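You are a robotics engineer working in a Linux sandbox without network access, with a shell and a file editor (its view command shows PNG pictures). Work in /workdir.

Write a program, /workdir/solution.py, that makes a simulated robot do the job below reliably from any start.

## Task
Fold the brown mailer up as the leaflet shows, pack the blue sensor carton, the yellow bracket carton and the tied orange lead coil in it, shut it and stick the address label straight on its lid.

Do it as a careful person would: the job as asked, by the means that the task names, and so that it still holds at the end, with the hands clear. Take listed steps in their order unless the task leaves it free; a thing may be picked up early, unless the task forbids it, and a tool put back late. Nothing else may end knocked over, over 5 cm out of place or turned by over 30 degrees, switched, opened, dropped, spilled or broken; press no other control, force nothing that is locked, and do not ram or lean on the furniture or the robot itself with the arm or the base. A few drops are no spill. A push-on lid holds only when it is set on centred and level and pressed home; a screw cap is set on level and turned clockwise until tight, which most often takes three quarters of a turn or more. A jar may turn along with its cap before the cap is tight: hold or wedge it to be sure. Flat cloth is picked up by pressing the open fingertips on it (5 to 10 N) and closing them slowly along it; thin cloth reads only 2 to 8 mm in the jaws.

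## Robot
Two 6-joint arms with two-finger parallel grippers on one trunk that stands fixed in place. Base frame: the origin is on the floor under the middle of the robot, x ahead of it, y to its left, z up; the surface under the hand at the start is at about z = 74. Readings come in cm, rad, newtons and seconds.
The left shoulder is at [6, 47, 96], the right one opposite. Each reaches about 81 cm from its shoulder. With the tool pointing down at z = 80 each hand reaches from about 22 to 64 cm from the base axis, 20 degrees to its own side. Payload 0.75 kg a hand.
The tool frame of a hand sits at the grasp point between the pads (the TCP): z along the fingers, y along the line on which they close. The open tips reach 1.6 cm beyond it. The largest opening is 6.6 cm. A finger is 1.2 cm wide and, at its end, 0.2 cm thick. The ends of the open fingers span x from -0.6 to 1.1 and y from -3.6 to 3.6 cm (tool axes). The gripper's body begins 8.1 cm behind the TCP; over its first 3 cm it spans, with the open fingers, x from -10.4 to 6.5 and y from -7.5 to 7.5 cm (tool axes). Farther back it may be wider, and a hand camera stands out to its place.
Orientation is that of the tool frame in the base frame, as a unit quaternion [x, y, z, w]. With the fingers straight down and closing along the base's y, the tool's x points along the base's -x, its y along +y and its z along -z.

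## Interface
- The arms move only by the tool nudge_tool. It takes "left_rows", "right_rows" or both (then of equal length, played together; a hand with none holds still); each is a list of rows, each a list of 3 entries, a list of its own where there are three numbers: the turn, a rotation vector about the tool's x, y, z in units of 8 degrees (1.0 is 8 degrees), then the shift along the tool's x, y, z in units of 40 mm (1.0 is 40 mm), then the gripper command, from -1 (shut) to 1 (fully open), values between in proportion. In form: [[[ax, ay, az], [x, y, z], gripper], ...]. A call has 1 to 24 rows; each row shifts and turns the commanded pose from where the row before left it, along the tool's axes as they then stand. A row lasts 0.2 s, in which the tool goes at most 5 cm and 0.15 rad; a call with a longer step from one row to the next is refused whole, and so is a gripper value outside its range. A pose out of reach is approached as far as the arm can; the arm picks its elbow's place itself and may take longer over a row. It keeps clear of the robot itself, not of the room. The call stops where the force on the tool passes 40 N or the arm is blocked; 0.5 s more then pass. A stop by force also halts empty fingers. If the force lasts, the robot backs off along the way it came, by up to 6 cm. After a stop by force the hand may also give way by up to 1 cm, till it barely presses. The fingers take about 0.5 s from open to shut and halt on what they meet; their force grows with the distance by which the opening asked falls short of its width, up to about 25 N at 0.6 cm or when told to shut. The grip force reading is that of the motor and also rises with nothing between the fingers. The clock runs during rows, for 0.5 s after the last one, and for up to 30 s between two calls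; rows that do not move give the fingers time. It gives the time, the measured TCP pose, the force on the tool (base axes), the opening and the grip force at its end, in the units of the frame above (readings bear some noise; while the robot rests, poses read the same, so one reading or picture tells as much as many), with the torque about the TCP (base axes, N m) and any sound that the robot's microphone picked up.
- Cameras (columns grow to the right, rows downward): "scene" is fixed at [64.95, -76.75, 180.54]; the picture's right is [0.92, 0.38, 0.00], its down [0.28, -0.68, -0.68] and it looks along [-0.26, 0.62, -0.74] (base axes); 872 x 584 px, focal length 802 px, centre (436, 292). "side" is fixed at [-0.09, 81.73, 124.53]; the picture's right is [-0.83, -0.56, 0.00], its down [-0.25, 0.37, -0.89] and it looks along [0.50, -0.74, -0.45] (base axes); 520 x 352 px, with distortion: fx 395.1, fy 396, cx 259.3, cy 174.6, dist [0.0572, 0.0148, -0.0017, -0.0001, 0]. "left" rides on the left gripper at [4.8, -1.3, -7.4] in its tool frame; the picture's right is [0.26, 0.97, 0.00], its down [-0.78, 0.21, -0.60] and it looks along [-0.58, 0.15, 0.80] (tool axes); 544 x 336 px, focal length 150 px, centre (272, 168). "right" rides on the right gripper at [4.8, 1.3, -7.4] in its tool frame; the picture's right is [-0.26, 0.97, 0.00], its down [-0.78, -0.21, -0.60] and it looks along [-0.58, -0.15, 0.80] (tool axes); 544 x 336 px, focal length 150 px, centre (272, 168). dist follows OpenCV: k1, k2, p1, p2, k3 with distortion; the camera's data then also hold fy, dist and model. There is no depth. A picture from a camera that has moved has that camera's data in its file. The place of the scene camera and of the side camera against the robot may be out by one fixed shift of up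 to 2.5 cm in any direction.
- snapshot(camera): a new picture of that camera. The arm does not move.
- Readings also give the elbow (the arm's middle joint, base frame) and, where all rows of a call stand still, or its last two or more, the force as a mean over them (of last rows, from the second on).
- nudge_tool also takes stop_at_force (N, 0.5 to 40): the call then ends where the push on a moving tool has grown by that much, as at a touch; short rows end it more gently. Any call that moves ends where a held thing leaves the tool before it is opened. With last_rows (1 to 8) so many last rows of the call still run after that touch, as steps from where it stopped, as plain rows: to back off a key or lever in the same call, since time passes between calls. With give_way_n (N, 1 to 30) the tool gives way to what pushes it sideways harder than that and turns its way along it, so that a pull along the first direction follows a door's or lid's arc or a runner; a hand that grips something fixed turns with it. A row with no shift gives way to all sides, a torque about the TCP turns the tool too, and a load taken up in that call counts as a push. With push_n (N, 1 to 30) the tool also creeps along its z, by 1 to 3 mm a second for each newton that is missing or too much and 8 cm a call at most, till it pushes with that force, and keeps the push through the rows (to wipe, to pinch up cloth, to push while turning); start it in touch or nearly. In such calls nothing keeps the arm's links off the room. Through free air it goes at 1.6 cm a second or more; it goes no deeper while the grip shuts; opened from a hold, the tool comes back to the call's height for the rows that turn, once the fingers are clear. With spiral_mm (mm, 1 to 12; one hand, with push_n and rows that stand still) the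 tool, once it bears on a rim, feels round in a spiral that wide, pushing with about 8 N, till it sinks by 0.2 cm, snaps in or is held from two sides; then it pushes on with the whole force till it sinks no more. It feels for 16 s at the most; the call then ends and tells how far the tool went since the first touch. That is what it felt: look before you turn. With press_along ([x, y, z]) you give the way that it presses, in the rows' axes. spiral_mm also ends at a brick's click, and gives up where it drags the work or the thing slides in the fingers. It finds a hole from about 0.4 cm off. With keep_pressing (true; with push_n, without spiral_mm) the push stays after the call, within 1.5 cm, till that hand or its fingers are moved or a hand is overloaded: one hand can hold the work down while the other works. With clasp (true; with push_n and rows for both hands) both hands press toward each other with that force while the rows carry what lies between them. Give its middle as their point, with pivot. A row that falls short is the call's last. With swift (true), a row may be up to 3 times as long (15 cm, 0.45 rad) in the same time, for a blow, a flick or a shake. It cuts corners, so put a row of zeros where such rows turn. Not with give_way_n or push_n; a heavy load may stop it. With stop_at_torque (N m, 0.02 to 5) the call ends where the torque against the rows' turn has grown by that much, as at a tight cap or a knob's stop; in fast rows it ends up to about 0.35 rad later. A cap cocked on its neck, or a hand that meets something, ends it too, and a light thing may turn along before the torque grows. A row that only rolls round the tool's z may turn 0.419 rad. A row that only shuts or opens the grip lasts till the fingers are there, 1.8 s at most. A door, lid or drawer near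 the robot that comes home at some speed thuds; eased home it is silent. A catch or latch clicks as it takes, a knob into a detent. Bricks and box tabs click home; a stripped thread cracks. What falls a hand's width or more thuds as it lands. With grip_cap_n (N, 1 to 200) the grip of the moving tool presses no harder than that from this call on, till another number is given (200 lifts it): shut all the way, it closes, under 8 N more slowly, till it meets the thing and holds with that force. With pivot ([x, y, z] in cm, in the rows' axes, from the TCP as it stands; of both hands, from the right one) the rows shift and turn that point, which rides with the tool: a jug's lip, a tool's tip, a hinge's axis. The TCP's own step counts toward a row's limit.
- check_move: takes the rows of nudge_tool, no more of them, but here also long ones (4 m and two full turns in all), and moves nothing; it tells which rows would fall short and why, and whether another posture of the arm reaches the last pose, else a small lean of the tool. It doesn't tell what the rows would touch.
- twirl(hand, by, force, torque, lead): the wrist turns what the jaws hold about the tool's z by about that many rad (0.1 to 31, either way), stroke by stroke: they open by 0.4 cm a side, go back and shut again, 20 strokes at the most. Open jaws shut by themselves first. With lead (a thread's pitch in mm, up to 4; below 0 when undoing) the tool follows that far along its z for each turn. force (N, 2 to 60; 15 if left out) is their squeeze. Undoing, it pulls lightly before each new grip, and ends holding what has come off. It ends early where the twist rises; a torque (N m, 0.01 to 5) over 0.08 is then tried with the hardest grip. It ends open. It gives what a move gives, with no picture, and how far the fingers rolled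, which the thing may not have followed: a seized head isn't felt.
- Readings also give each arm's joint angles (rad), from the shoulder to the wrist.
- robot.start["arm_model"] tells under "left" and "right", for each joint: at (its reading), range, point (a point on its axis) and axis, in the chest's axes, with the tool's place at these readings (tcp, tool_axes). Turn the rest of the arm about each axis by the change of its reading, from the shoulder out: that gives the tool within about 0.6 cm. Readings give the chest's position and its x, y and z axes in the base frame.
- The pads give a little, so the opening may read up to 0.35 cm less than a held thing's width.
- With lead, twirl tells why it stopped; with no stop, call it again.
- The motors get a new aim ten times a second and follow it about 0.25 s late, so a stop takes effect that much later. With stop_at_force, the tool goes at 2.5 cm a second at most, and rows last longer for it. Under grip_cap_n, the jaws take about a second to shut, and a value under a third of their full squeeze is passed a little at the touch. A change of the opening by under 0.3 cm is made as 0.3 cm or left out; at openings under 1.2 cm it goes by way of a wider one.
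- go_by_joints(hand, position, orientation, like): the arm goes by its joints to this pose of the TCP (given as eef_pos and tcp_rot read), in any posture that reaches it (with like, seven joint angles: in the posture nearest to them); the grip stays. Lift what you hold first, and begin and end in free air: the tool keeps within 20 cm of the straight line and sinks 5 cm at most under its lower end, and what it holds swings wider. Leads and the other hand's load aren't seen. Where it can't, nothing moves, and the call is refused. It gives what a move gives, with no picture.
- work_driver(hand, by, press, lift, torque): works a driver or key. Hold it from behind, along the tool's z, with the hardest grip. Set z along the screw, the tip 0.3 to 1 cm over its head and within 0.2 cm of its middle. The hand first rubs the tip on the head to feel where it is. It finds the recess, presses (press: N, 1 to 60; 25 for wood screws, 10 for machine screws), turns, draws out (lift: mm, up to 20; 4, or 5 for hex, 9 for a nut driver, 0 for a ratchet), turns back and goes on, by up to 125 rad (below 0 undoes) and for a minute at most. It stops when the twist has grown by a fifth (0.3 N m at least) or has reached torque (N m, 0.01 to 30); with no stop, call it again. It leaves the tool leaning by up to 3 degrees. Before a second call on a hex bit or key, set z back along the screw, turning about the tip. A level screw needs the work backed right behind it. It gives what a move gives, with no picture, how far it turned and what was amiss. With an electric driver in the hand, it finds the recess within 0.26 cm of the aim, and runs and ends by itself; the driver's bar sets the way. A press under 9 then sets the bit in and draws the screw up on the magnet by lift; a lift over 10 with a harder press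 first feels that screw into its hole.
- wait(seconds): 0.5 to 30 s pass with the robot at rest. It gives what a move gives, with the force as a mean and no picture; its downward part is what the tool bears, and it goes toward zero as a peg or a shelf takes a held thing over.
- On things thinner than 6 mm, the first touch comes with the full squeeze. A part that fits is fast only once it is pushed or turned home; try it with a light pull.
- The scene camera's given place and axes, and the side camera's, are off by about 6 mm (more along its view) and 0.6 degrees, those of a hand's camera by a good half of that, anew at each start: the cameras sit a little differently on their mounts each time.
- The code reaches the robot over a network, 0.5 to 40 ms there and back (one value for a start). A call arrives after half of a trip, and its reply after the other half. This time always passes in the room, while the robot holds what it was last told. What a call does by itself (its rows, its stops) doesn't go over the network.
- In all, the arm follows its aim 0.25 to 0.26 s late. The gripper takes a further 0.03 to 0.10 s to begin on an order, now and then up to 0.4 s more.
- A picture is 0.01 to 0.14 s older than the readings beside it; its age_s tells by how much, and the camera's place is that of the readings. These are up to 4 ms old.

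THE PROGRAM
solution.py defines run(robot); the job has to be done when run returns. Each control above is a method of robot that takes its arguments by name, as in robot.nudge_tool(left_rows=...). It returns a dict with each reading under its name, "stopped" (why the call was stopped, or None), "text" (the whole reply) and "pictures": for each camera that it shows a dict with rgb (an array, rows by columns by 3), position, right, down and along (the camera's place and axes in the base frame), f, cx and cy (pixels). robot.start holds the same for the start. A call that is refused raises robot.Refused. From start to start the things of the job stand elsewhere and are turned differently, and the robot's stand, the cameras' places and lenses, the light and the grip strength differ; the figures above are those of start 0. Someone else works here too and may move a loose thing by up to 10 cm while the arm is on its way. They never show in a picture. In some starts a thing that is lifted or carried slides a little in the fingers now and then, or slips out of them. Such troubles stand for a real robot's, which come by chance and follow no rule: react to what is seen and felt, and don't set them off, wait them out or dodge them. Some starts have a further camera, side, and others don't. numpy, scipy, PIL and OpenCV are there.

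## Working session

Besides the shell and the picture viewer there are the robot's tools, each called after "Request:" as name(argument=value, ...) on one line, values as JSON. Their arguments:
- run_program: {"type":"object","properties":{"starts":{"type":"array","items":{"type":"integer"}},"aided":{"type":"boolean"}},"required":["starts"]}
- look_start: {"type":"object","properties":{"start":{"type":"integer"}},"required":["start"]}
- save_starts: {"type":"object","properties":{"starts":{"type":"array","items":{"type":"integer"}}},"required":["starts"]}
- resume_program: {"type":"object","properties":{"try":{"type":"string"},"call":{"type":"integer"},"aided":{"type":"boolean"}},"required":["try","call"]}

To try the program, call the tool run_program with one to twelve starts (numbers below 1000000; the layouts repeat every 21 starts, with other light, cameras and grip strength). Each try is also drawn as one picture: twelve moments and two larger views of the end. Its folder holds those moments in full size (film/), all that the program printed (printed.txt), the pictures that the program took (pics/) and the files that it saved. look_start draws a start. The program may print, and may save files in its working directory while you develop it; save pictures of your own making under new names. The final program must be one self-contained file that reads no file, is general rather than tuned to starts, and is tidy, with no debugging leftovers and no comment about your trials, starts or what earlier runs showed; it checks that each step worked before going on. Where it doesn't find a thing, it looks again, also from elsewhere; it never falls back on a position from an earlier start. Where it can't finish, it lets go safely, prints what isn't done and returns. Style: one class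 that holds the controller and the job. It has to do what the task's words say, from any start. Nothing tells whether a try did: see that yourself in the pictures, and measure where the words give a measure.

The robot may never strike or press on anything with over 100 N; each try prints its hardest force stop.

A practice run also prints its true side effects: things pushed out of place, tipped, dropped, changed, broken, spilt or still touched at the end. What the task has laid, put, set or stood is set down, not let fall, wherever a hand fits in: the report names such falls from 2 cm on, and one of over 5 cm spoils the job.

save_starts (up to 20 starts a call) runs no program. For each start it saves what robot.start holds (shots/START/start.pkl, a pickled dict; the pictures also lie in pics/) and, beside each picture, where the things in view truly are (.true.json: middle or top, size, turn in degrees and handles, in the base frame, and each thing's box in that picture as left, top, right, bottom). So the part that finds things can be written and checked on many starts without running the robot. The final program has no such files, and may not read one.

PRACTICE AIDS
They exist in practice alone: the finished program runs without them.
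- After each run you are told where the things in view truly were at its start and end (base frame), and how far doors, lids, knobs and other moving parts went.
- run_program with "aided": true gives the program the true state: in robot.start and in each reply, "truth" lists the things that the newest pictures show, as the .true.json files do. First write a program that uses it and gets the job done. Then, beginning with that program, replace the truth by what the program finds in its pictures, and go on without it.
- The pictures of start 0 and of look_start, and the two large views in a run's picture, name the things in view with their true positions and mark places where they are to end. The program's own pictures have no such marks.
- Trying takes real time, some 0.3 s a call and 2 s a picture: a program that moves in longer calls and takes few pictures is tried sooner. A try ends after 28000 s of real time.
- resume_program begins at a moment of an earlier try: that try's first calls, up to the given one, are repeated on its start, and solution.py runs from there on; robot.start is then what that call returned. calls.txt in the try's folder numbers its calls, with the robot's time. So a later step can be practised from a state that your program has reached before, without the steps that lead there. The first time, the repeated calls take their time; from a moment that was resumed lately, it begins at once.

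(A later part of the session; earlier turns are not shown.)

View /workdir/v/s.png

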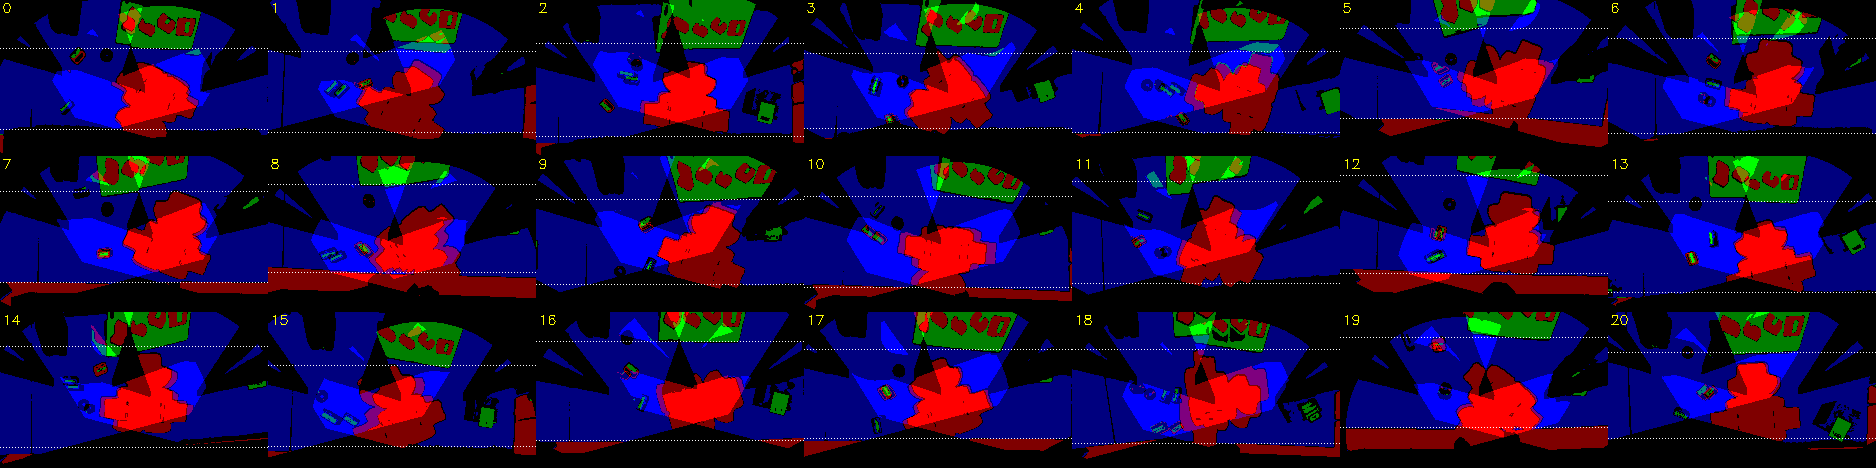

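```bash
cd /workdir/src; wc -l *.py; cat p0.py p1.py
```

```text
    65 dev.py
    51 dry.py
     8 mk.py
    11 off.py
   163 p0.py
   174 p1.py
   231 p2.py
   263 p3.py
   112 p4.py
    69 p5.py
   115 p6.py
     7 reach.py
    11 rec.py
    26 t1.py
     7 t2.py
     8 t3.py
    15 t4.py
    21 t5.py
    22 t6.py
     7 t7.py
    26 t8.py
    19 t9.py
    20 tips.py
    11 x1.py
    17 x10.py
    11 x11.py
    26 x12.py
     7 x13.py
    12 x14.py
    11 x15.py
    10 x16.py
    31 x2.py
     6 x3.py
    39 x4.py
    15 x5.py
    16 x6.py
    23 x7.py
    20 x8.py
    13 x9.py
     6 xh.py
  1725 total
"""Fold a die-cut mailer, pack it, shut it and label it, with two arms and their hand cameras.

Lengths are in cm, forces in N, and angles in degrees unless they are joint readings or estimator
states. The job is written in the mailer's frame: origin under the middle of its floor, u to the
right, v toward the lid, z up. A hand, like a side of the mailer, is -1 (left) or +1 (right).
"""
import re

import cv2
import numpy as np
from scipy.ndimage import map_coordinates
from scipy.spatial.transform import Rotation

LEFT, RIGHT = -1, 1
NAME = {LEFT: 'left', RIGHT: 'right'}
U, V, UP = np.eye(3)
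BENCH_Z = 74.0

# Arm: shoulders, links, joint ranges (rad) and joint stiffness (N m / rad).
SHOULDER = {LEFT: np.array([6., 47., 96.]), RIGHT: np.array([6., -47., 96.])}
UPPER_ARM, FOREARM, WRIST = np.array([5.955, 0., 30.]), 30., 19.97
JOINT_LOW = np.array([-3.0, -1.78, .07, -3.0, .15, -3.0])
JOINT_HIGH = np.array([3.0, 1.19, 3.07, 3.0, 2.16, 3.0])
STIFFNESS = np.array([43., 265., 227., 78., 37., 10.4])
OPEN, TIP = 6.6, 1.6
BASE_FRONT, BASE_TOP = 17.5, 83.

# An open fingertip's corner (tool axes); in the left camera, the two borders that leave it and their normals (px).
FINGER_CORNER = np.array([.85, 3.36, TIP])
FINGER_BORDERS = {-1: [[(-30, 3), (-.1, -1)], [(-.8, 13), (1, .06)]], 1: [[(27, 14), (.46, -.89)], [(-5, 11), (-.91, -.42)]]}

# Die-cut: for each panel its parent, a point on its crease, the crease's axis and its outline.
CARD = .3
PANELS = {
    'floor': (None, None, None, [(-9.32, -5.65), (9.32, -5.65), (9.32, 5.65), (-9.32, 5.65)]),
    'front': ('floor', (0, -5.65), -U, [(-9, -11.36), (-1, -11.36), (-.7, -10.65), (0, -10.35), (.7, -10.65),
                                        (1, -11.36), (9, -11.36), (9, -5.65), (-9, -5.65)]),
    'back': ('floor', (0, 5.65), U, [(-9, 5.65), (9, 5.65), (9, 11.45), (-9, 11.45)]),
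    'lid': ('back', (0, 11.45), U, [(-8.2, 11.45), (8.2, 11.45), (8.2, 22.42), (-8.2, 22.42)]),
    'tuck': ('lid', (0, 22.42), U, [(-7.7, 22.42), (7.7, 22.42), (7.7, 26), (7.3, 27.1), (6.1, 27.7),
                                    (-6.1, 27.7), (-7.3, 27.1), (-7.7, 26)]),
}
SIDE_PANELS = {
    'front ear': ('front', 9, [(9, -11.2), (11.6, -11), (14, -9.6), (14, -6.3), (13.7, -5.9), (9, -5.9)]),
    'back ear': ('back', 9, [(9, 5.9), (13.7, 5.9), (14, 6.3), (14, 9.6), (11.6, 11), (9, 11.2)]),
    'outer': ('floor', 9.32, [(9.32, -5.65), (15.13, -5.65), (15.13, 5.65), (9.32, 5.65)]),
    'ridge': ('outer', 15.13, [(15.13, -5.35), (15.81, -5.35), (15.81, 5.35), (15.13, 5.35)]),
    'inner': ('ridge', 15.81, [(15.81, -5.35), (21.25, -5.05), (21.25, -4), (21.65, -3.8), (21.65, -2.2),
                               (21.25, -2), (21.25, 2), (21.65, 2.2), (21.65, 3.8), (21.25, 4), (21.25, 5.05),
                               (15.81, 5.35)]),
    'wing': ('lid', 8.2, [(8.2, 11.5), (9.6, 12), (10.75, 13), (11.9, 14.5), (13, 16.3), (13, 19.9), (8.2, 21.8)]),
}
PANELS.update({(name, s): ((parent, s) if parent in SIDE_PANELS else parent, (s * crease, 0), -s * V,
                           [(s * u, v) for u, v in outline[::s]])
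               for s in NAME for name, (parent, crease, outline) in SIDE_PANELS.items()})

# While a wall is cranked over by an ear: the wall's angles, and the ear's that keep the hand off the bench.
EAR_PATH = {1: ((0, 20, 60, 90, 120, 170), (78, 60, 25, -5, -45, -78)),
            -1: ((0, 20, 40, 70, 90, 150, 170), (88, 88, 75, 22, 2, -45, -47))}

# Rolling a side wall over: u and z of the inner fingertip, the tool's lean, its opening and its pitch.
ROLL_ENTRY = ((22, 8, 35, 0, 0), (23, 1.6, 40, 0, 0), (21.5, 1.6, 48, 0, 0), (19.8, 1.9, 52, 0, 0), (18.6, 2, 52, 0, 0))
ROLL_OVER = ((16.6, 4.7, 60, 0, 0), (14.4, 7.2, 60, 3, 0), (11.8, 8.3, 60, 5.4, 0), (9.5, 8.7, 60, 5.4, 0),
             (7.9, 8.5, 60, 5.4, 0), (6.6, 7.6, 55, 5.4, 3), (6.1, 6.2, 50, 5.4, 7), (6.1, 4.7, 35, 4.4, 13),
             (6.2, 3.6, 18, 3.8, 19), (6.3, 2.4, 6, 3.7, 23), (6.4, 1.1, 0, 3.7, 24))
ROLL_SQUEEZE = ((7.2, 1.3, -4, 2.6, 24), (7.8, 1.5, -4, 1.9, 24), (8.3, 1.7, -4, 1.2, 24), (8.6, 1.8, -4, .2, 24))

LID_HINGE, LID_LENGTH, LID_TOP = np.array([0, 5.65, 5.95]), 10.97, 6.1

# The label: its size, its height on the feeder (base frame), and its middle on the lid.
LABEL_SIZE, LABEL_Z, LABEL_PLACE = (8., 6.), 81.5, np.array([2.3, .15, LID_TOP])

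# The goods: length, width and height, and where each goes in the mailer.
GOODS = {'blue sensor carton': ((7.4, 3.6, 1.8), (-4.9, .8)), 'yellow bracket carton': ((5.6, 3.6, 1.8), (-.3, 1.9)),
         'orange lead coil': ((5.2, 5.2, 1.7), (4.4, -.8))}

# The plan of the bench: the base-frame places of its cells.
CELL = .5
PLAN = np.dstack([*np.mgrid[8:86:CELL, -58:76:CELL], np.full((156, 268), BENCH_Z)])

# Estimator state: per hand 6 joint offsets, 3 of base shift and 6 of camera mount; then a twist of
# the camera that holds for one picture only, the mailer's x, y and yaw, and its crease angles.
HAND_STATE = {LEFT: np.arange(15), RIGHT: np.arange(15, 30)}
WOBBLE, PLACE = np.arange(30, 36), np.arange(36, 39)
CREASE = {name: 38 + i for i, name in enumerate(PANELS) if i}
HAND_SPREAD = [.035] * 6 + [.5] * 3 + [.3] * 3 + [.007] * 3
WOBBLE_SPREAD = [.1] * 3 + [.005] * 3


def unit(v):
    return np.asarray(v, float) / np.linalg.norm(v)


def spin(axis, rad=1.):
    """The matrix of a turn by the rotation vector axis * rad."""
    return cv2.Rodrigues(np.asarray(axis, float) * rad)[0]


def turn(axis, degrees):
    return spin(axis, np.radians(degrees))


def wrap(rad):
    return (rad + np.pi) % (2 * np.pi) - np.pi


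def tool(camera_side, lean=0., toward=0.):
    """Tool axes: fingers down with the camera at that bearing, then the tips leant toward a bearing."""
    return turn(turn(UP, toward) @ -V, lean) @ turn(UP, camera_side) @ np.diag([1., -1., -1.])


def inward(hand, lean, camera_side=-90., toward=180., pitch=0.):
    """Tool axes for a hand that leans in from its own side and pitches its tips toward the lid.

    The bearings are the right hand's, and are mirrored for the left.
    """
    return turn(turn(UP, 90 + hand * (toward - 90)) @ -V, lean) @ turn(U, pitch) @ tool(90 + hand * (camera_side - 90))


def forward(hand, q):
    """TCP, tool axes, and each joint's axis and a point on it."""
    point, frame, axes, points = SHOULDER[hand], np.eye(3), [], []
    links = (0 * UP, UPPER_ARM, FOREARM * UP, 0 * UP, 0 * UP, WRIST * UP)
    for angle, axis, link in zip(q, (UP, V, V, UP, V, UP), links):
        axes.append(frame @ axis)
        points.append(point)
        frame = frame @ spin(axis, angle)
        point = point + frame @ link
    return point, frame, np.array(axes), np.array(points)


def inverse(hand, point, frame):
    """Joint angles for a TCP pose, elbow up; beyond reach, those of the stretched arm."""
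    wrist = point - WRIST * frame[:, 2] - SHOULDER[hand]
    out, far, upper = np.hypot(*wrist[:2]), np.linalg.norm(wrist), np.linalg.norm(UPPER_ARM)
    waist = np.arctan2(wrist[1], wrist[0])
    first = np.arctan2(out, wrist[2]) - np.arccos(min((upper ** 2 + far ** 2 - FOREARM ** 2) / (2 * upper * far), 1))
    second = np.arctan2(out - upper * np.sin(first), wrist[2] - upper * np.cos(first)) % (2 * np.pi)
    shoulder = first - np.arctan2(UPPER_ARM[0], UPPER_ARM[2])
    rest = (spin(UP, waist) @ spin(V, second)).T @ frame
    return np.array([waist, shoulder, second - shoulder, np.arctan2(rest[1, 2], rest[0, 2]),
                     np.arccos(np.clip(rest[2, 2], -1, 1)), np.arctan2(rest[2, 1], -rest[2, 0])])


class MailerJob:
    """The arms' controller, the estimator of the mailer's state, and the job itself."""

    def __init__(self, robot):
        self.robot, self.last = robot, robot.start
        self.state = np.zeros(39 + len(CREASE))
        self.cover = np.diag(np.square(HAND_SPREAD * 2 + WOBBLE_SPREAD + [0.] * (3 + len(CREASE))) + 1e-6)
        self.command, self.aim, self.gap, self.force, self.heading, self.lag, self.mount = ({} for _ in range(7))
        for hand in NAME:
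            point, frame = self.command[hand] = self.reading(hand)
            place, axes = self.stated_camera(self.last['pictures'][NAME[hand]])
            self.mount[hand] = frame.T @ (place - point), frame.T @ axes
            self.aim[hand], self.force[hand] = self.joints(hand), np.zeros(3)
            self.gap[hand] = min(self.opening(hand), OPEN)
            self.heading[hand], self.lag[hand] = np.zeros(6), np.zeros((2, 6))
        self.cast, self.clicks = {}, 0
        self.tips = []  #D
        self.state[PLACE] = 35, 0, -np.pi / 2
        self.bench_edge, self.leaflet, self.goods, self.label = 33., 58., {}, None

    # ------------------------------------------------------------------ arms

    def reading(self, hand):
        return (np.array(self.last[NAME[hand] + '_eef_pos'], float),
                Rotation.from_quat(self.last[NAME[hand] + '_tcp_rot']).as_matrix())

    def joints(self, hand):
        return inverse(hand, *self.reading(hand))

    def opening(self, hand):
        return self.last[NAME[hand] + '_finger_gap']

    def mailer_frame(self, state=None):
        x, y, yaw = (self.state if state is None else state)[PLACE]
        return np.array([x, y, BENCH_Z]), spin(UP, yaw)

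    def local(self, point):
        origin, axes = self.mailer_frame()
        return (np.asarray(point, float) - origin) @ axes

    def world(self, point):
        origin, axes = self.mailer_frame()
        return origin + np.asarray(point, float) @ axes.T

    def pose(self, hand, q=None):
        """The calibrated TCP pose in the mailer's frame, as read or at the joint readings q."""
        error = self.state[HAND_STATE[hand]]
        point, frame = forward(hand, (self.joints(hand) if q is None else q) + error[:6])[:2]
        return self.local(point + error[6:9]), self.mailer_frame()[1].T @ frame

    def solve(self, hand, point, frame):
        """The joint readings for a TCP pose in the mailer's frame, or None where it is out of reach."""
        error = self.state[HAND_STATE[hand]]
        q = inverse(hand, self.world(point) - error[6:9], self.mailer_frame()[1] @ frame)
        reached = q[2] > .25 and (q - error[:6] > JOINT_LOW).all() and (q - error[:6] < JOINT_HIGH).all()
        return q - error[:6] if reached else None

    def tip(self, hand, finger=0):
        """Where a fingertip (+1 or -1 along the tool's y, 0 between the two) is."""
        point, frame = self.pose(hand)
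        return point + frame @ [0, finger * self.opening(hand) / 2, TIP]

    def felt(self, hand):
        return np.array(self.last[NAME[hand] + '_force']) @ self.mailer_frame()[1]

    def settle(self, hand):
        """Plan on from where the hand is, not from where it was sent."""
        self.aim[hand] = self.joints(hand)

    def swing_and_roll(self, hand, point, frame):
        """The tool's lean as a rotation vector, and its roll, unwrapped about the wrist's middle."""
        axis = np.cross(frame[:, 2], UP)
        swing = axis / (np.linalg.norm(axis) + 1e-9) * np.arccos(np.clip(-frame[2, 2], -1, 1))
        side = spin(swing).T @ frame[:, 0]
        home = self.local(SHOULDER[hand]) - (point - WRIST * frame[:, 2])
        middle = np.arctan2(home[1], home[0])
        return np.r_[swing, middle + wrap(np.arctan2(side[1], side[0]) - middle)]

    def trace(self, hand, ways, step):
        """Cut way points into rows of (joint readings, opening, force).

        A way point may give: p, the place of a fingertip; finger, which one; R, the tool's axes; gap;
        F, the force to bear on the work; step, the longest step; rows, the least number of rows.
        """
        rows = [(self.aim[hand], self.gap[hand], self.force[hand])]
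        for way in ways:
            q, gap, force = rows[-1]
            point, frame = self.pose(hand, q)
            lever = np.array([0, way.get('finger', 0) / 2, 0])
            start = point + frame @ (lever * gap + TIP * UP)
            end, end_frame = np.array(way.get('p', start), float), way.get('R', frame)
            end_gap, end_force = way.get('gap', gap), np.array(way.get('F', force), float)
            attitude = self.swing_and_roll(hand, start, frame)
            change = self.swing_and_roll(hand, end, end_frame) - attitude
            if np.trace(frame.T @ end_frame) > 2.7:
                change[3] = wrap(change[3])
            count = int(np.ceil(max(way.get('rows', 1), np.linalg.norm(end - start) / way.get('step', step),
                                    np.linalg.norm(change) / .125, abs(end_gap - gap) / 1.7)))
            for t in np.arange(1, count + 1) / count:
                *swing, roll = attitude + t * change
                frame, width = spin(swing) @ tool(np.degrees(roll)), gap + t * (end_gap - gap)
                q = self.solve(hand, start + t * (end - start) - frame @ (lever * width + TIP * UP), frame)
                if q is None or np.abs(q - rows[-1][0]).max() > 1:
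                    self.log('unreachable', hand, way, t, rows[-1][0])  #D
                    raise RuntimeError(f'the {NAME[hand]} hand cannot reach where it has to')
                rows.append((q, width, force + t * (end_force - force)))
        return rows[1:]

    @staticmethod
    def friction(hand, q, torque):
        """How far (rad) each joint trails its command; it grows with the load on the joint."""
        reach = forward(hand, q)[1][:2, 2] @ [np.cos(q[0]), np.sin(q[0])]
        elbow = 3.45 * np.sin(q[1] + q[2]) + .72 * reach
        shoulder = elbow + 5.7 * np.sin(q[1]) + 1.14 * np.cos(q[1])
        return np.array([5.5, .2 + 2 * abs(shoulder - torque[1]), 6 + .8 * abs(elbow - torque[2]), 2, 2.2, 5]) / 1000

    def compensate(self, hand, rows):
        """The poses to command so that the soft joints follow the rows and bear their forces."""
        mark, run, poses = self.joints(hand), np.zeros(6), []
        for q, gap, force in rows:
            moved = np.abs(q - mark) > .001
            heading = np.where(moved, np.sign(q - mark), self.heading[hand])
            run = run * (heading == self.heading[hand]) + np.abs(q - mark) * moved
            mark, self.heading[hand] = np.where(moved, q, mark), heading
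            point, _, axes, points = forward(hand, q)
            torque = np.cross(axes, point - points) @ self.mailer_frame()[1] @ force / 100
            learnt = (self.lag[hand][0] * (1 + heading) + self.lag[hand][1] * (1 - heading)) / 2
            lead = learnt + heading * self.friction(hand, q, torque) + torque / STIFFNESS
            poses.append((*forward(hand, q + lead)[:2], gap))
        return poses, run

    def play(self, poses, carrying=False):
        """Send hands through commanded poses, {hand: [(point, axes, opening)]}. True unless they were stopped.

        The robot also stops when card slips from between the fingers; unless a thing is carried, it is sent on.
        """
        count, done, slips = max(map(len, poses.values())), 0, 0
        while done < count:
            rows, at, marks = {NAME[hand] + '_rows': [] for hand in poses}, dict(self.command), []
            while done < count and len(marks) < 24:
                steps = {hand: (p[done][0] - at[hand][0], Rotation.from_matrix(at[hand][1].T @ p[done][1]).as_rotvec())
                         for hand, p in poses.items()}
                parts = 1 + int(max(max(np.linalg.norm(a) / 4.8, np.linalg.norm(b) / .145) for a, b in steps.values()))
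                for hand, (shift, twist) in steps.items():
                    point, frame = at[hand]
                    rows[NAME[hand] + '_rows'].append([(np.degrees(twist) / 8 / parts).tolist(), (shift @ frame / 4 / parts).tolist(),
                                                       float(np.clip(2 * poses[hand][done][2] / OPEN - 1, -1, 1))])
                    at[hand] = point + shift / parts, frame @ spin(twist / parts)
                marks.append(done)
                done += parts == 1
            self.last = self.robot.nudge_tool(**rows)
            self.clicks += self.last.get('heard', '').count('click')
            self.heard()  #D
            stop = self.last['stopped'] or ''
            if not stop and not any('reach' in key for key in self.last):
                self.command = at
                continue
            self.log('!!!', stop, [(k, v) for k, v in self.last.items() if 'reach' in k])  #D
            idle = {hand: (*at[hand], self.gap[hand]) for hand in NAME if hand not in poses}
            self.command, row = {hand: self.reading(hand) for hand in NAME}, re.search(r'row (\d+)', stop)
            if 'left the tool' in stop and row and not carrying and slips < 5:
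                poses, done = {**poses, **{hand: [pose] * count for hand, pose in idle.items()}}, marks[int(row[1]) - 1]
                slips += 1
                continue
            for hand in poses:
                self.force[hand] = np.zeros(3)
                self.settle(hand)
            if any(self.force[hand].any() for hand in idle):
                self.play({hand: [pose] for hand, pose in idle.items()})
            return False
        return True

    def move(self, ways, step=3., free=True, carrying=False):
        """Move one hand or both, {hand: way points}; in free air the joints' lag is learnt. True if not stopped."""
        traces = {hand: self.trace(hand, way if isinstance(way, list) else [way], step) for hand, way in ways.items()}
        count = max(map(len, traces.values()))
        poses, runs, before = {}, {}, dict(self.command)
        for hand, trace in traces.items():
            poses[hand], runs[hand] = self.compensate(hand, [trace[((i + 1) * len(trace) - 1) // count] for i in range(count)])
            self.aim[hand], self.gap[hand], self.force[hand] = trace[-1]
        if not self.play(poses, carrying):
            return False
        for hand in ways:
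            gentle = np.linalg.norm(poses[hand][-1][0] - ([before[hand]] + poses[hand])[-2][0]) < 1.4
            if free and gentle and not self.force[hand].any():
                miss = np.clip(self.aim[hand] - self.joints(hand), -.01, .01) * (runs[hand] > .01)
                self.lag[hand] += miss * (.45 + .15 * np.outer([1, -1], self.heading[hand]))
        return True

    def go(self, hand, p=None, R=None, free=True, **way):
        """Move one hand to one way point."""
        way.update({key: value for key, value in (('p', p), ('R', R)) if value is not None})
        return self.move({hand: way}, free=free)
```

```bash
cd /workdir/src; cat p2.py
```

```text
    # ------------------------------------------------------------------ seeing the mailer

    @staticmethod
    def stated_camera(picture):
        a, _, b = np.linalg.svd(np.array([picture['right'], picture['down'], picture['along']], float).T)
        return np.array(picture['position'], float), a @ b

    def snap(self, hand):
        """A hand camera's picture, with its joint readings and its warmth (red over blue) against the bench's."""
        view = dict(self.robot.snapshot(camera=NAME[hand])['pictures'][NAME[hand]])
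        return self.prepare(hand, view)

    def prepare(self, hand, view):
        place, axes = self.stated_camera(view)
        frame = axes @ self.mount[hand][1].T
        view['hand'], view['q'] = hand, inverse(hand, place - frame @ self.mount[hand][0], frame)
        red, green, blue = np.log(cv2.GaussianBlur(view['rgb'].astype('f4'), (0, 0), .8) + 12).transpose(2, 0, 1)
        warm, view['green'], view['light'] = red - blue, green - (red + blue) / 2, green
        if hand not in self.cast:
            bench = (warm < -.03) & (warm > -.45) & (green > 4.5)
            self.cast[hand] = np.median(warm[bench]) + .2, np.median(green[bench])
        view['warm'], view['light'] = warm - self.cast[hand][0], green - self.cast[hand][1]
        return view

    def camera(self, view, state):
        """The calibrated place and axes of a view's camera, and the twist that each of its states gives it."""
        hand = view['hand']
        error, wobble = state[HAND_STATE[hand]], state[WOBBLE]
        point, frame, axes, points = forward(hand, view['q'] + error[:6])
        place = point + error[6:9] + frame @ (self.mount[hand][0] + error[9:12]) + wobble[:3]
        sight = spin(wobble[3:]) @ frame @ spin(error[12:]) @ self.mount[hand][1]
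        none, base = np.zeros((3, 3)), np.eye(3)
        twists = np.block([[axes, np.cross(points + error[6:9], axes)], [none, base], [none, frame.T],
                           [frame.T, np.cross(place, frame.T)], [none, base], [base, np.cross(place, base)]])
        return place, sight, twists

    def project(self, view, points, state=None):
        """Pixels and depths of points given in the base frame."""
        place, sight, _ = self.camera(view, self.state if state is None else state)
        seen = (points - place) @ sight
        return seen[..., :2] / np.maximum(seen[..., 2:], .5) * view['f'] + [view['cx'] - .5, view['cy'] - .5], seen[..., 2]

    def on_plane(self, view, pixels, origin=BENCH_Z * UP, normal=UP):
        """Where the rays of pixels meet a plane (base frame)."""
        place, sight, _ = self.camera(view, self.state)
        flat = (np.asarray(pixels, float) - [view['cx'] - .5, view['cy'] - .5]) / view['f']
        rays = np.concatenate([flat, np.ones_like(flat[..., :1])], -1) @ sight.T
        return place + rays * ((origin - place) @ normal / np.minimum(rays @ normal, -1e-3))[..., None]

    def panels(self, state):
        """For each panel the turn and shift that take its flat outline to the base frame."""
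        origin, axes = self.mailer_frame(state)
        placed = {'floor': (axes, origin + UP * CARD / 2)}
        for name, index in CREASE.items():
            parent, crease, axis, _ = PANELS[name]
            frame, shift = placed[parent]
            own = frame @ spin(axis, state[index])
            placed[name] = own, shift + (frame - own)[:, :2] @ crease
        return placed

    def angle(self, name):
        return np.degrees(self.state[CREASE[name]])

    def on_panel(self, name, u, v, off=0.):
        """A point of a panel, given in the flat blank, as it stands now (mailer's frame)."""
        frame, shift = self.panels(self.state)[name]
        return self.local(frame @ [u, v, off] + shift)

    def expect(self, angles=(), spread=15., shift=0., yaw=0.):
        """Tell the estimator which creases have been worked, and how far the mailer may have slid."""
        for name, angle in dict(angles).items():
            self.state[CREASE[name]] = np.radians(angle)
            self.cover[CREASE[name]] = self.cover[:, CREASE[name]] = 0
            self.cover[CREASE[name], CREASE[name]] = np.radians(spread) ** 2
        self.cover[PLACE, PLACE] += np.square([shift, shift, np.radians(yaw)])

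    def silhouette(self, view, state, scale=1):
        place, sight, _ = self.camera(view, state)
        mask = np.zeros(np.array(view['warm'].shape) // scale, 'u1')
        for name, (frame, shift) in self.panels(state).items():
            seen = (np.array(PANELS[name][3]) @ frame[:, :2].T + shift - place) @ sight
            if seen[:, 2].max() > 2:
                pixels = seen[:, :2] / np.maximum(seen[:, 2:], 1) * view['f'] + [view['cx'], view['cy']]
                cv2.fillPoly(mask, [np.round((pixels / scale - .5) * 8).astype('i4')], 1, shift=3)
        return mask

    def card_votes(self, view):
        """Per pixel: +1 for card, -1 for what cannot hide card, 0 for the robot and the room's floor."""
        warm, light = view['warm'], view['light']
        card = (warm > .17) & (warm < .95) & (np.abs(view['green'] - .05) < .13)
        other = ((warm < -.1) & (light > -.8)) | (light > .2)
        rows, columns = np.indices(warm.shape)
        bench = self.on_plane(view, np.dstack([columns, rows]))[..., 0] > self.bench_edge + 1
        return np.where(card, 1. * bench, -1. * other).astype('f4')

    def align(self, view, state):
        """Coarse search: vary the uncertain states until the silhouette covers the most card."""
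        votes = cv2.resize(self.card_votes(view), None, fx=.5, fy=.5, interpolation=cv2.INTER_AREA)
        spread = np.sqrt(np.diag(self.cover))
        slack = np.sqrt(np.diag(self.cover)[HAND_STATE[view['hand']][3]])
        spread[PLACE] = np.hypot(spread[PLACE], np.array([70, 70, 1.5]) * slack * (slack > .025))
        loose = [i for i in PLACE if spread[i] > (.02 if i == PLACE[2] else .3)] + [i for i in CREASE.values() if spread[i] > .08]

        def merit(trial):
            return (votes[self.silhouette(view, trial, 2) > 0].sum()
                    - 2 * np.square((trial - self.state)[loose] / spread[loose]).sum())

        best = merit(state)
        for reach in (1., .5, .25, .25, .12):
            for index in loose:
                for trial in state + np.outer(np.array([-3, -2, -1, 1, 2, 3]) * reach * spread[index], np.arange(len(state)) == index):
                    gain = merit(trial)
                    if gain > best:
                        best, state = gain, trial
        return state

    def rim(self, state):
        """Points along all panels' edges, their outward normals, their panels' normals, and the creases that move them."""
        points, normals, faces, moved = [], [], [], []
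        for name, (frame, shift) in self.panels(state).items():
            chain, outline = np.zeros(len(state), bool), np.array(PANELS[name][3], float)
            while name in CREASE:
                chain[CREASE[name]], name = True, PANELS[name][0]
            for a, b in zip(outline, np.roll(outline, -1, 0)):
                length = np.linalg.norm(b - a)
                if length > 1.2:
                    along = np.arange(.3, length - .29, .4)[:, None] / length
                    points.append((a + (b - a) * along) @ frame[:, :2].T + shift)
                    normals += [frame @ [b[1] - a[1], a[0] - b[0], 0] / length] * len(along)
                    faces += [frame[:, 2]] * len(along)
                    moved += [chain] * len(along)
        return np.vstack(points), np.array(normals), np.array(faces), np.array(moved)

    def edges(self, view, state, reach):
        """Match the model's silhouette to the picture's: the misses (px) and their gradients over the state."""
        place, sight, twists = self.camera(view, state)
        points, normals, faces, moved = self.rim(state)
        to_eye = place - points
        facing = np.sign((to_eye * faces).sum(1)) * np.where((to_eye * normals).sum(1) > 0, 0, 1)
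        points = points + faces * facing[:, None] * CARD / 2
        pixels, depth = self.project(view, points, state)
        along = self.project(view, points + .05 * np.cross(faces, normals), state)[0] - pixels
        out = along[:, ::-1] * [1, -1] / (np.linalg.norm(along, axis=1)[:, None] + 1e-9)
        out *= np.sign((out * (self.project(view, points + .05 * normals, state)[0] - pixels)).sum(1))[:, None]
        mask = self.silhouette(view, state)

        def read(image, offsets, order=1):
            at = pixels[:, None] + out[:, None] * offsets[..., None]
            return map_coordinates(image, [at[..., 1], at[..., 0]], order=order, cval=np.nan if order else 1)

        offsets = np.arange(-reach - 1, reach + 1.01, .25)
        profile = read(view['warm'], offsets)
        drop = np.nan_to_num(profile[:, :-8] - profile[:, 8:])
        miss = offsets[4:-4][drop.argmax(1)]
        beyond = miss[:, None] + 2.5
        warm, light = read(view['warm'], beyond)[:, 0], read(view['light'], beyond)[:, 0]
        wanted = (depth > 3) & ~read(mask, np.array([2.5, 4.5]), 0).any(1)
        found = (wanted & (drop.max(1) > .12) & (read(view['warm'], beyond - 5)[:, 0] > .12)
                 & (((warm < -.06) & (light > -.9)) | ((light > .1) & (warm < .2))))
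        seen = (points - place) @ sight
        pull = np.c_[out, -(out * seen[:, :2]).sum(1) / np.maximum(depth, 1)] @ sight.T * (view['f'] / np.maximum(depth, 1))[:, None]
        wrench = np.c_[np.cross(points, pull), pull]
        gradient = np.zeros((len(points), len(state)))
        gradient[:, np.r_[HAND_STATE[view['hand']], WOBBLE]] = -wrench @ twists.T
        gradient[:, PLACE] = np.c_[pull[:, :2], np.cross(points - self.mailer_frame(state)[0], pull)[:, 2]]
        placed = self.panels(state)
        for name, index in CREASE.items():
            frame, shift = placed[name]
            axis, point = frame @ PANELS[name][2], frame[:, :2] @ PANELS[name][1] + shift
            gradient[:, index] = wrench @ np.r_[axis, np.cross(point, axis)] * moved[:, index]
        self.dbg = pixels[wanted], (pixels + out * miss[:, None])[found]  #D
        return miss[found], gradient[found]

    def absorb(self, view):
        """Update the estimate from one view (an iterated Kalman step). False, and no change, if it does not fit."""
        self.state[WOBBLE], self.cover[WOBBLE], self.cover[:, WOBBLE] = 0, 0, 0
        self.cover[WOBBLE, WOBBLE] = np.square(WOBBLE_SPREAD)
        prior, state = np.linalg.inv(self.cover), self.align(view, self.state.copy())
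        for reach in (12, 8, 6, 4, 3, 2, 2):
            miss, gradient = self.edges(view, state, reach)
            if len(miss) < 25:
                self.seen(view, state, miss, False)  #D
                return False
            change = np.zeros(len(state))
            for _ in range(5):
                weight = 1 / (1 + np.square((miss - gradient @ change) / max(.6, reach / 4)))
                information = prior + gradient.T * weight @ gradient
                change = np.linalg.solve(information, gradient.T * weight @ miss + prior @ (self.state - state))
            state = state + change
        votes = self.card_votes(view)[self.silhouette(view, state) > 0]
        fits = np.median(np.abs(miss)) < .9 and (votes < 0).sum() < .08 * (votes > 0).sum()
        self.seen(view, state, miss, fits)  #D
        if fits:
            self.state, self.cover = state, np.linalg.inv(information)
        return fits

    def sight_fingertips(self, view):
        """Pin the camera's mount by the corners of the open fingers, where they stand out clearly."""
        hand = view['hand']
        place, sight, twists = self.camera(view, self.state)
        error = self.state[HAND_STATE[hand]]
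        point, frame = forward(hand, view['q'] + error[:6])[:2]
        shifts = np.mgrid[-13:13.1:.5, -13:13.1:.5].reshape(2, -1).T
        for side, borders in FINGER_BORDERS.items():
            corner = point + error[6:9] + frame @ (FINGER_CORNER * [1, -hand * side, 1])
            contrast = []
            for along, out in np.array(borders) * [-hand, 1]:
                line = (self.project(view, corner)[0] + shifts)[:, None] + np.linspace(.1, 1, 10)[:, None] * along
                bright, dark = (map_coordinates(view['light'], (line + k * out).T[::-1], order=1) for k in (1, -1))
                contrast.append(np.maximum(bright - dark, 0).mean(0))
            best = np.prod(contrast, 0).argmax()
            if min(c[best] for c in contrast) > .3:
                seen = (corner - place) @ sight
                pull = np.c_[np.eye(2), -seen[:2] / seen[2]] @ sight.T * view['f'] / seen[2]
                gradient = np.zeros((2, len(self.state)))
                gradient[:, HAND_STATE[hand][9:]] = -np.c_[np.cross(corner, pull), pull] @ twists[9:15].T
                self.tips.append((hand, side, self.project(view, corner)[0] + shifts[best], corner))  #D
                gain = self.cover @ gradient.T @ np.linalg.inv(gradient @ self.cover @ gradient.T + np.eye(2) * .5)
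                self.state, self.cover = self.state + gain @ shifts[best], self.cover - gain @ gradient @ self.cover
                place, sight, twists = self.camera(view, self.state)
                error = self.state[HAND_STATE[hand]]
                point, frame = forward(hand, view['q'] + error[:6])[:2]

    def look(self, *hands):
        return sum([self.absorb(self.snap(hand)) for hand in hands])

    @staticmethod
    def gaze(target, distance, frame):
        """A way point from which the hand's camera has the target in the clear part of its picture."""
        return dict(p=np.asarray(target, float) - frame @ [3.5, 0, distance], R=frame, gap=OPEN, F=[0, 0, 0])
```

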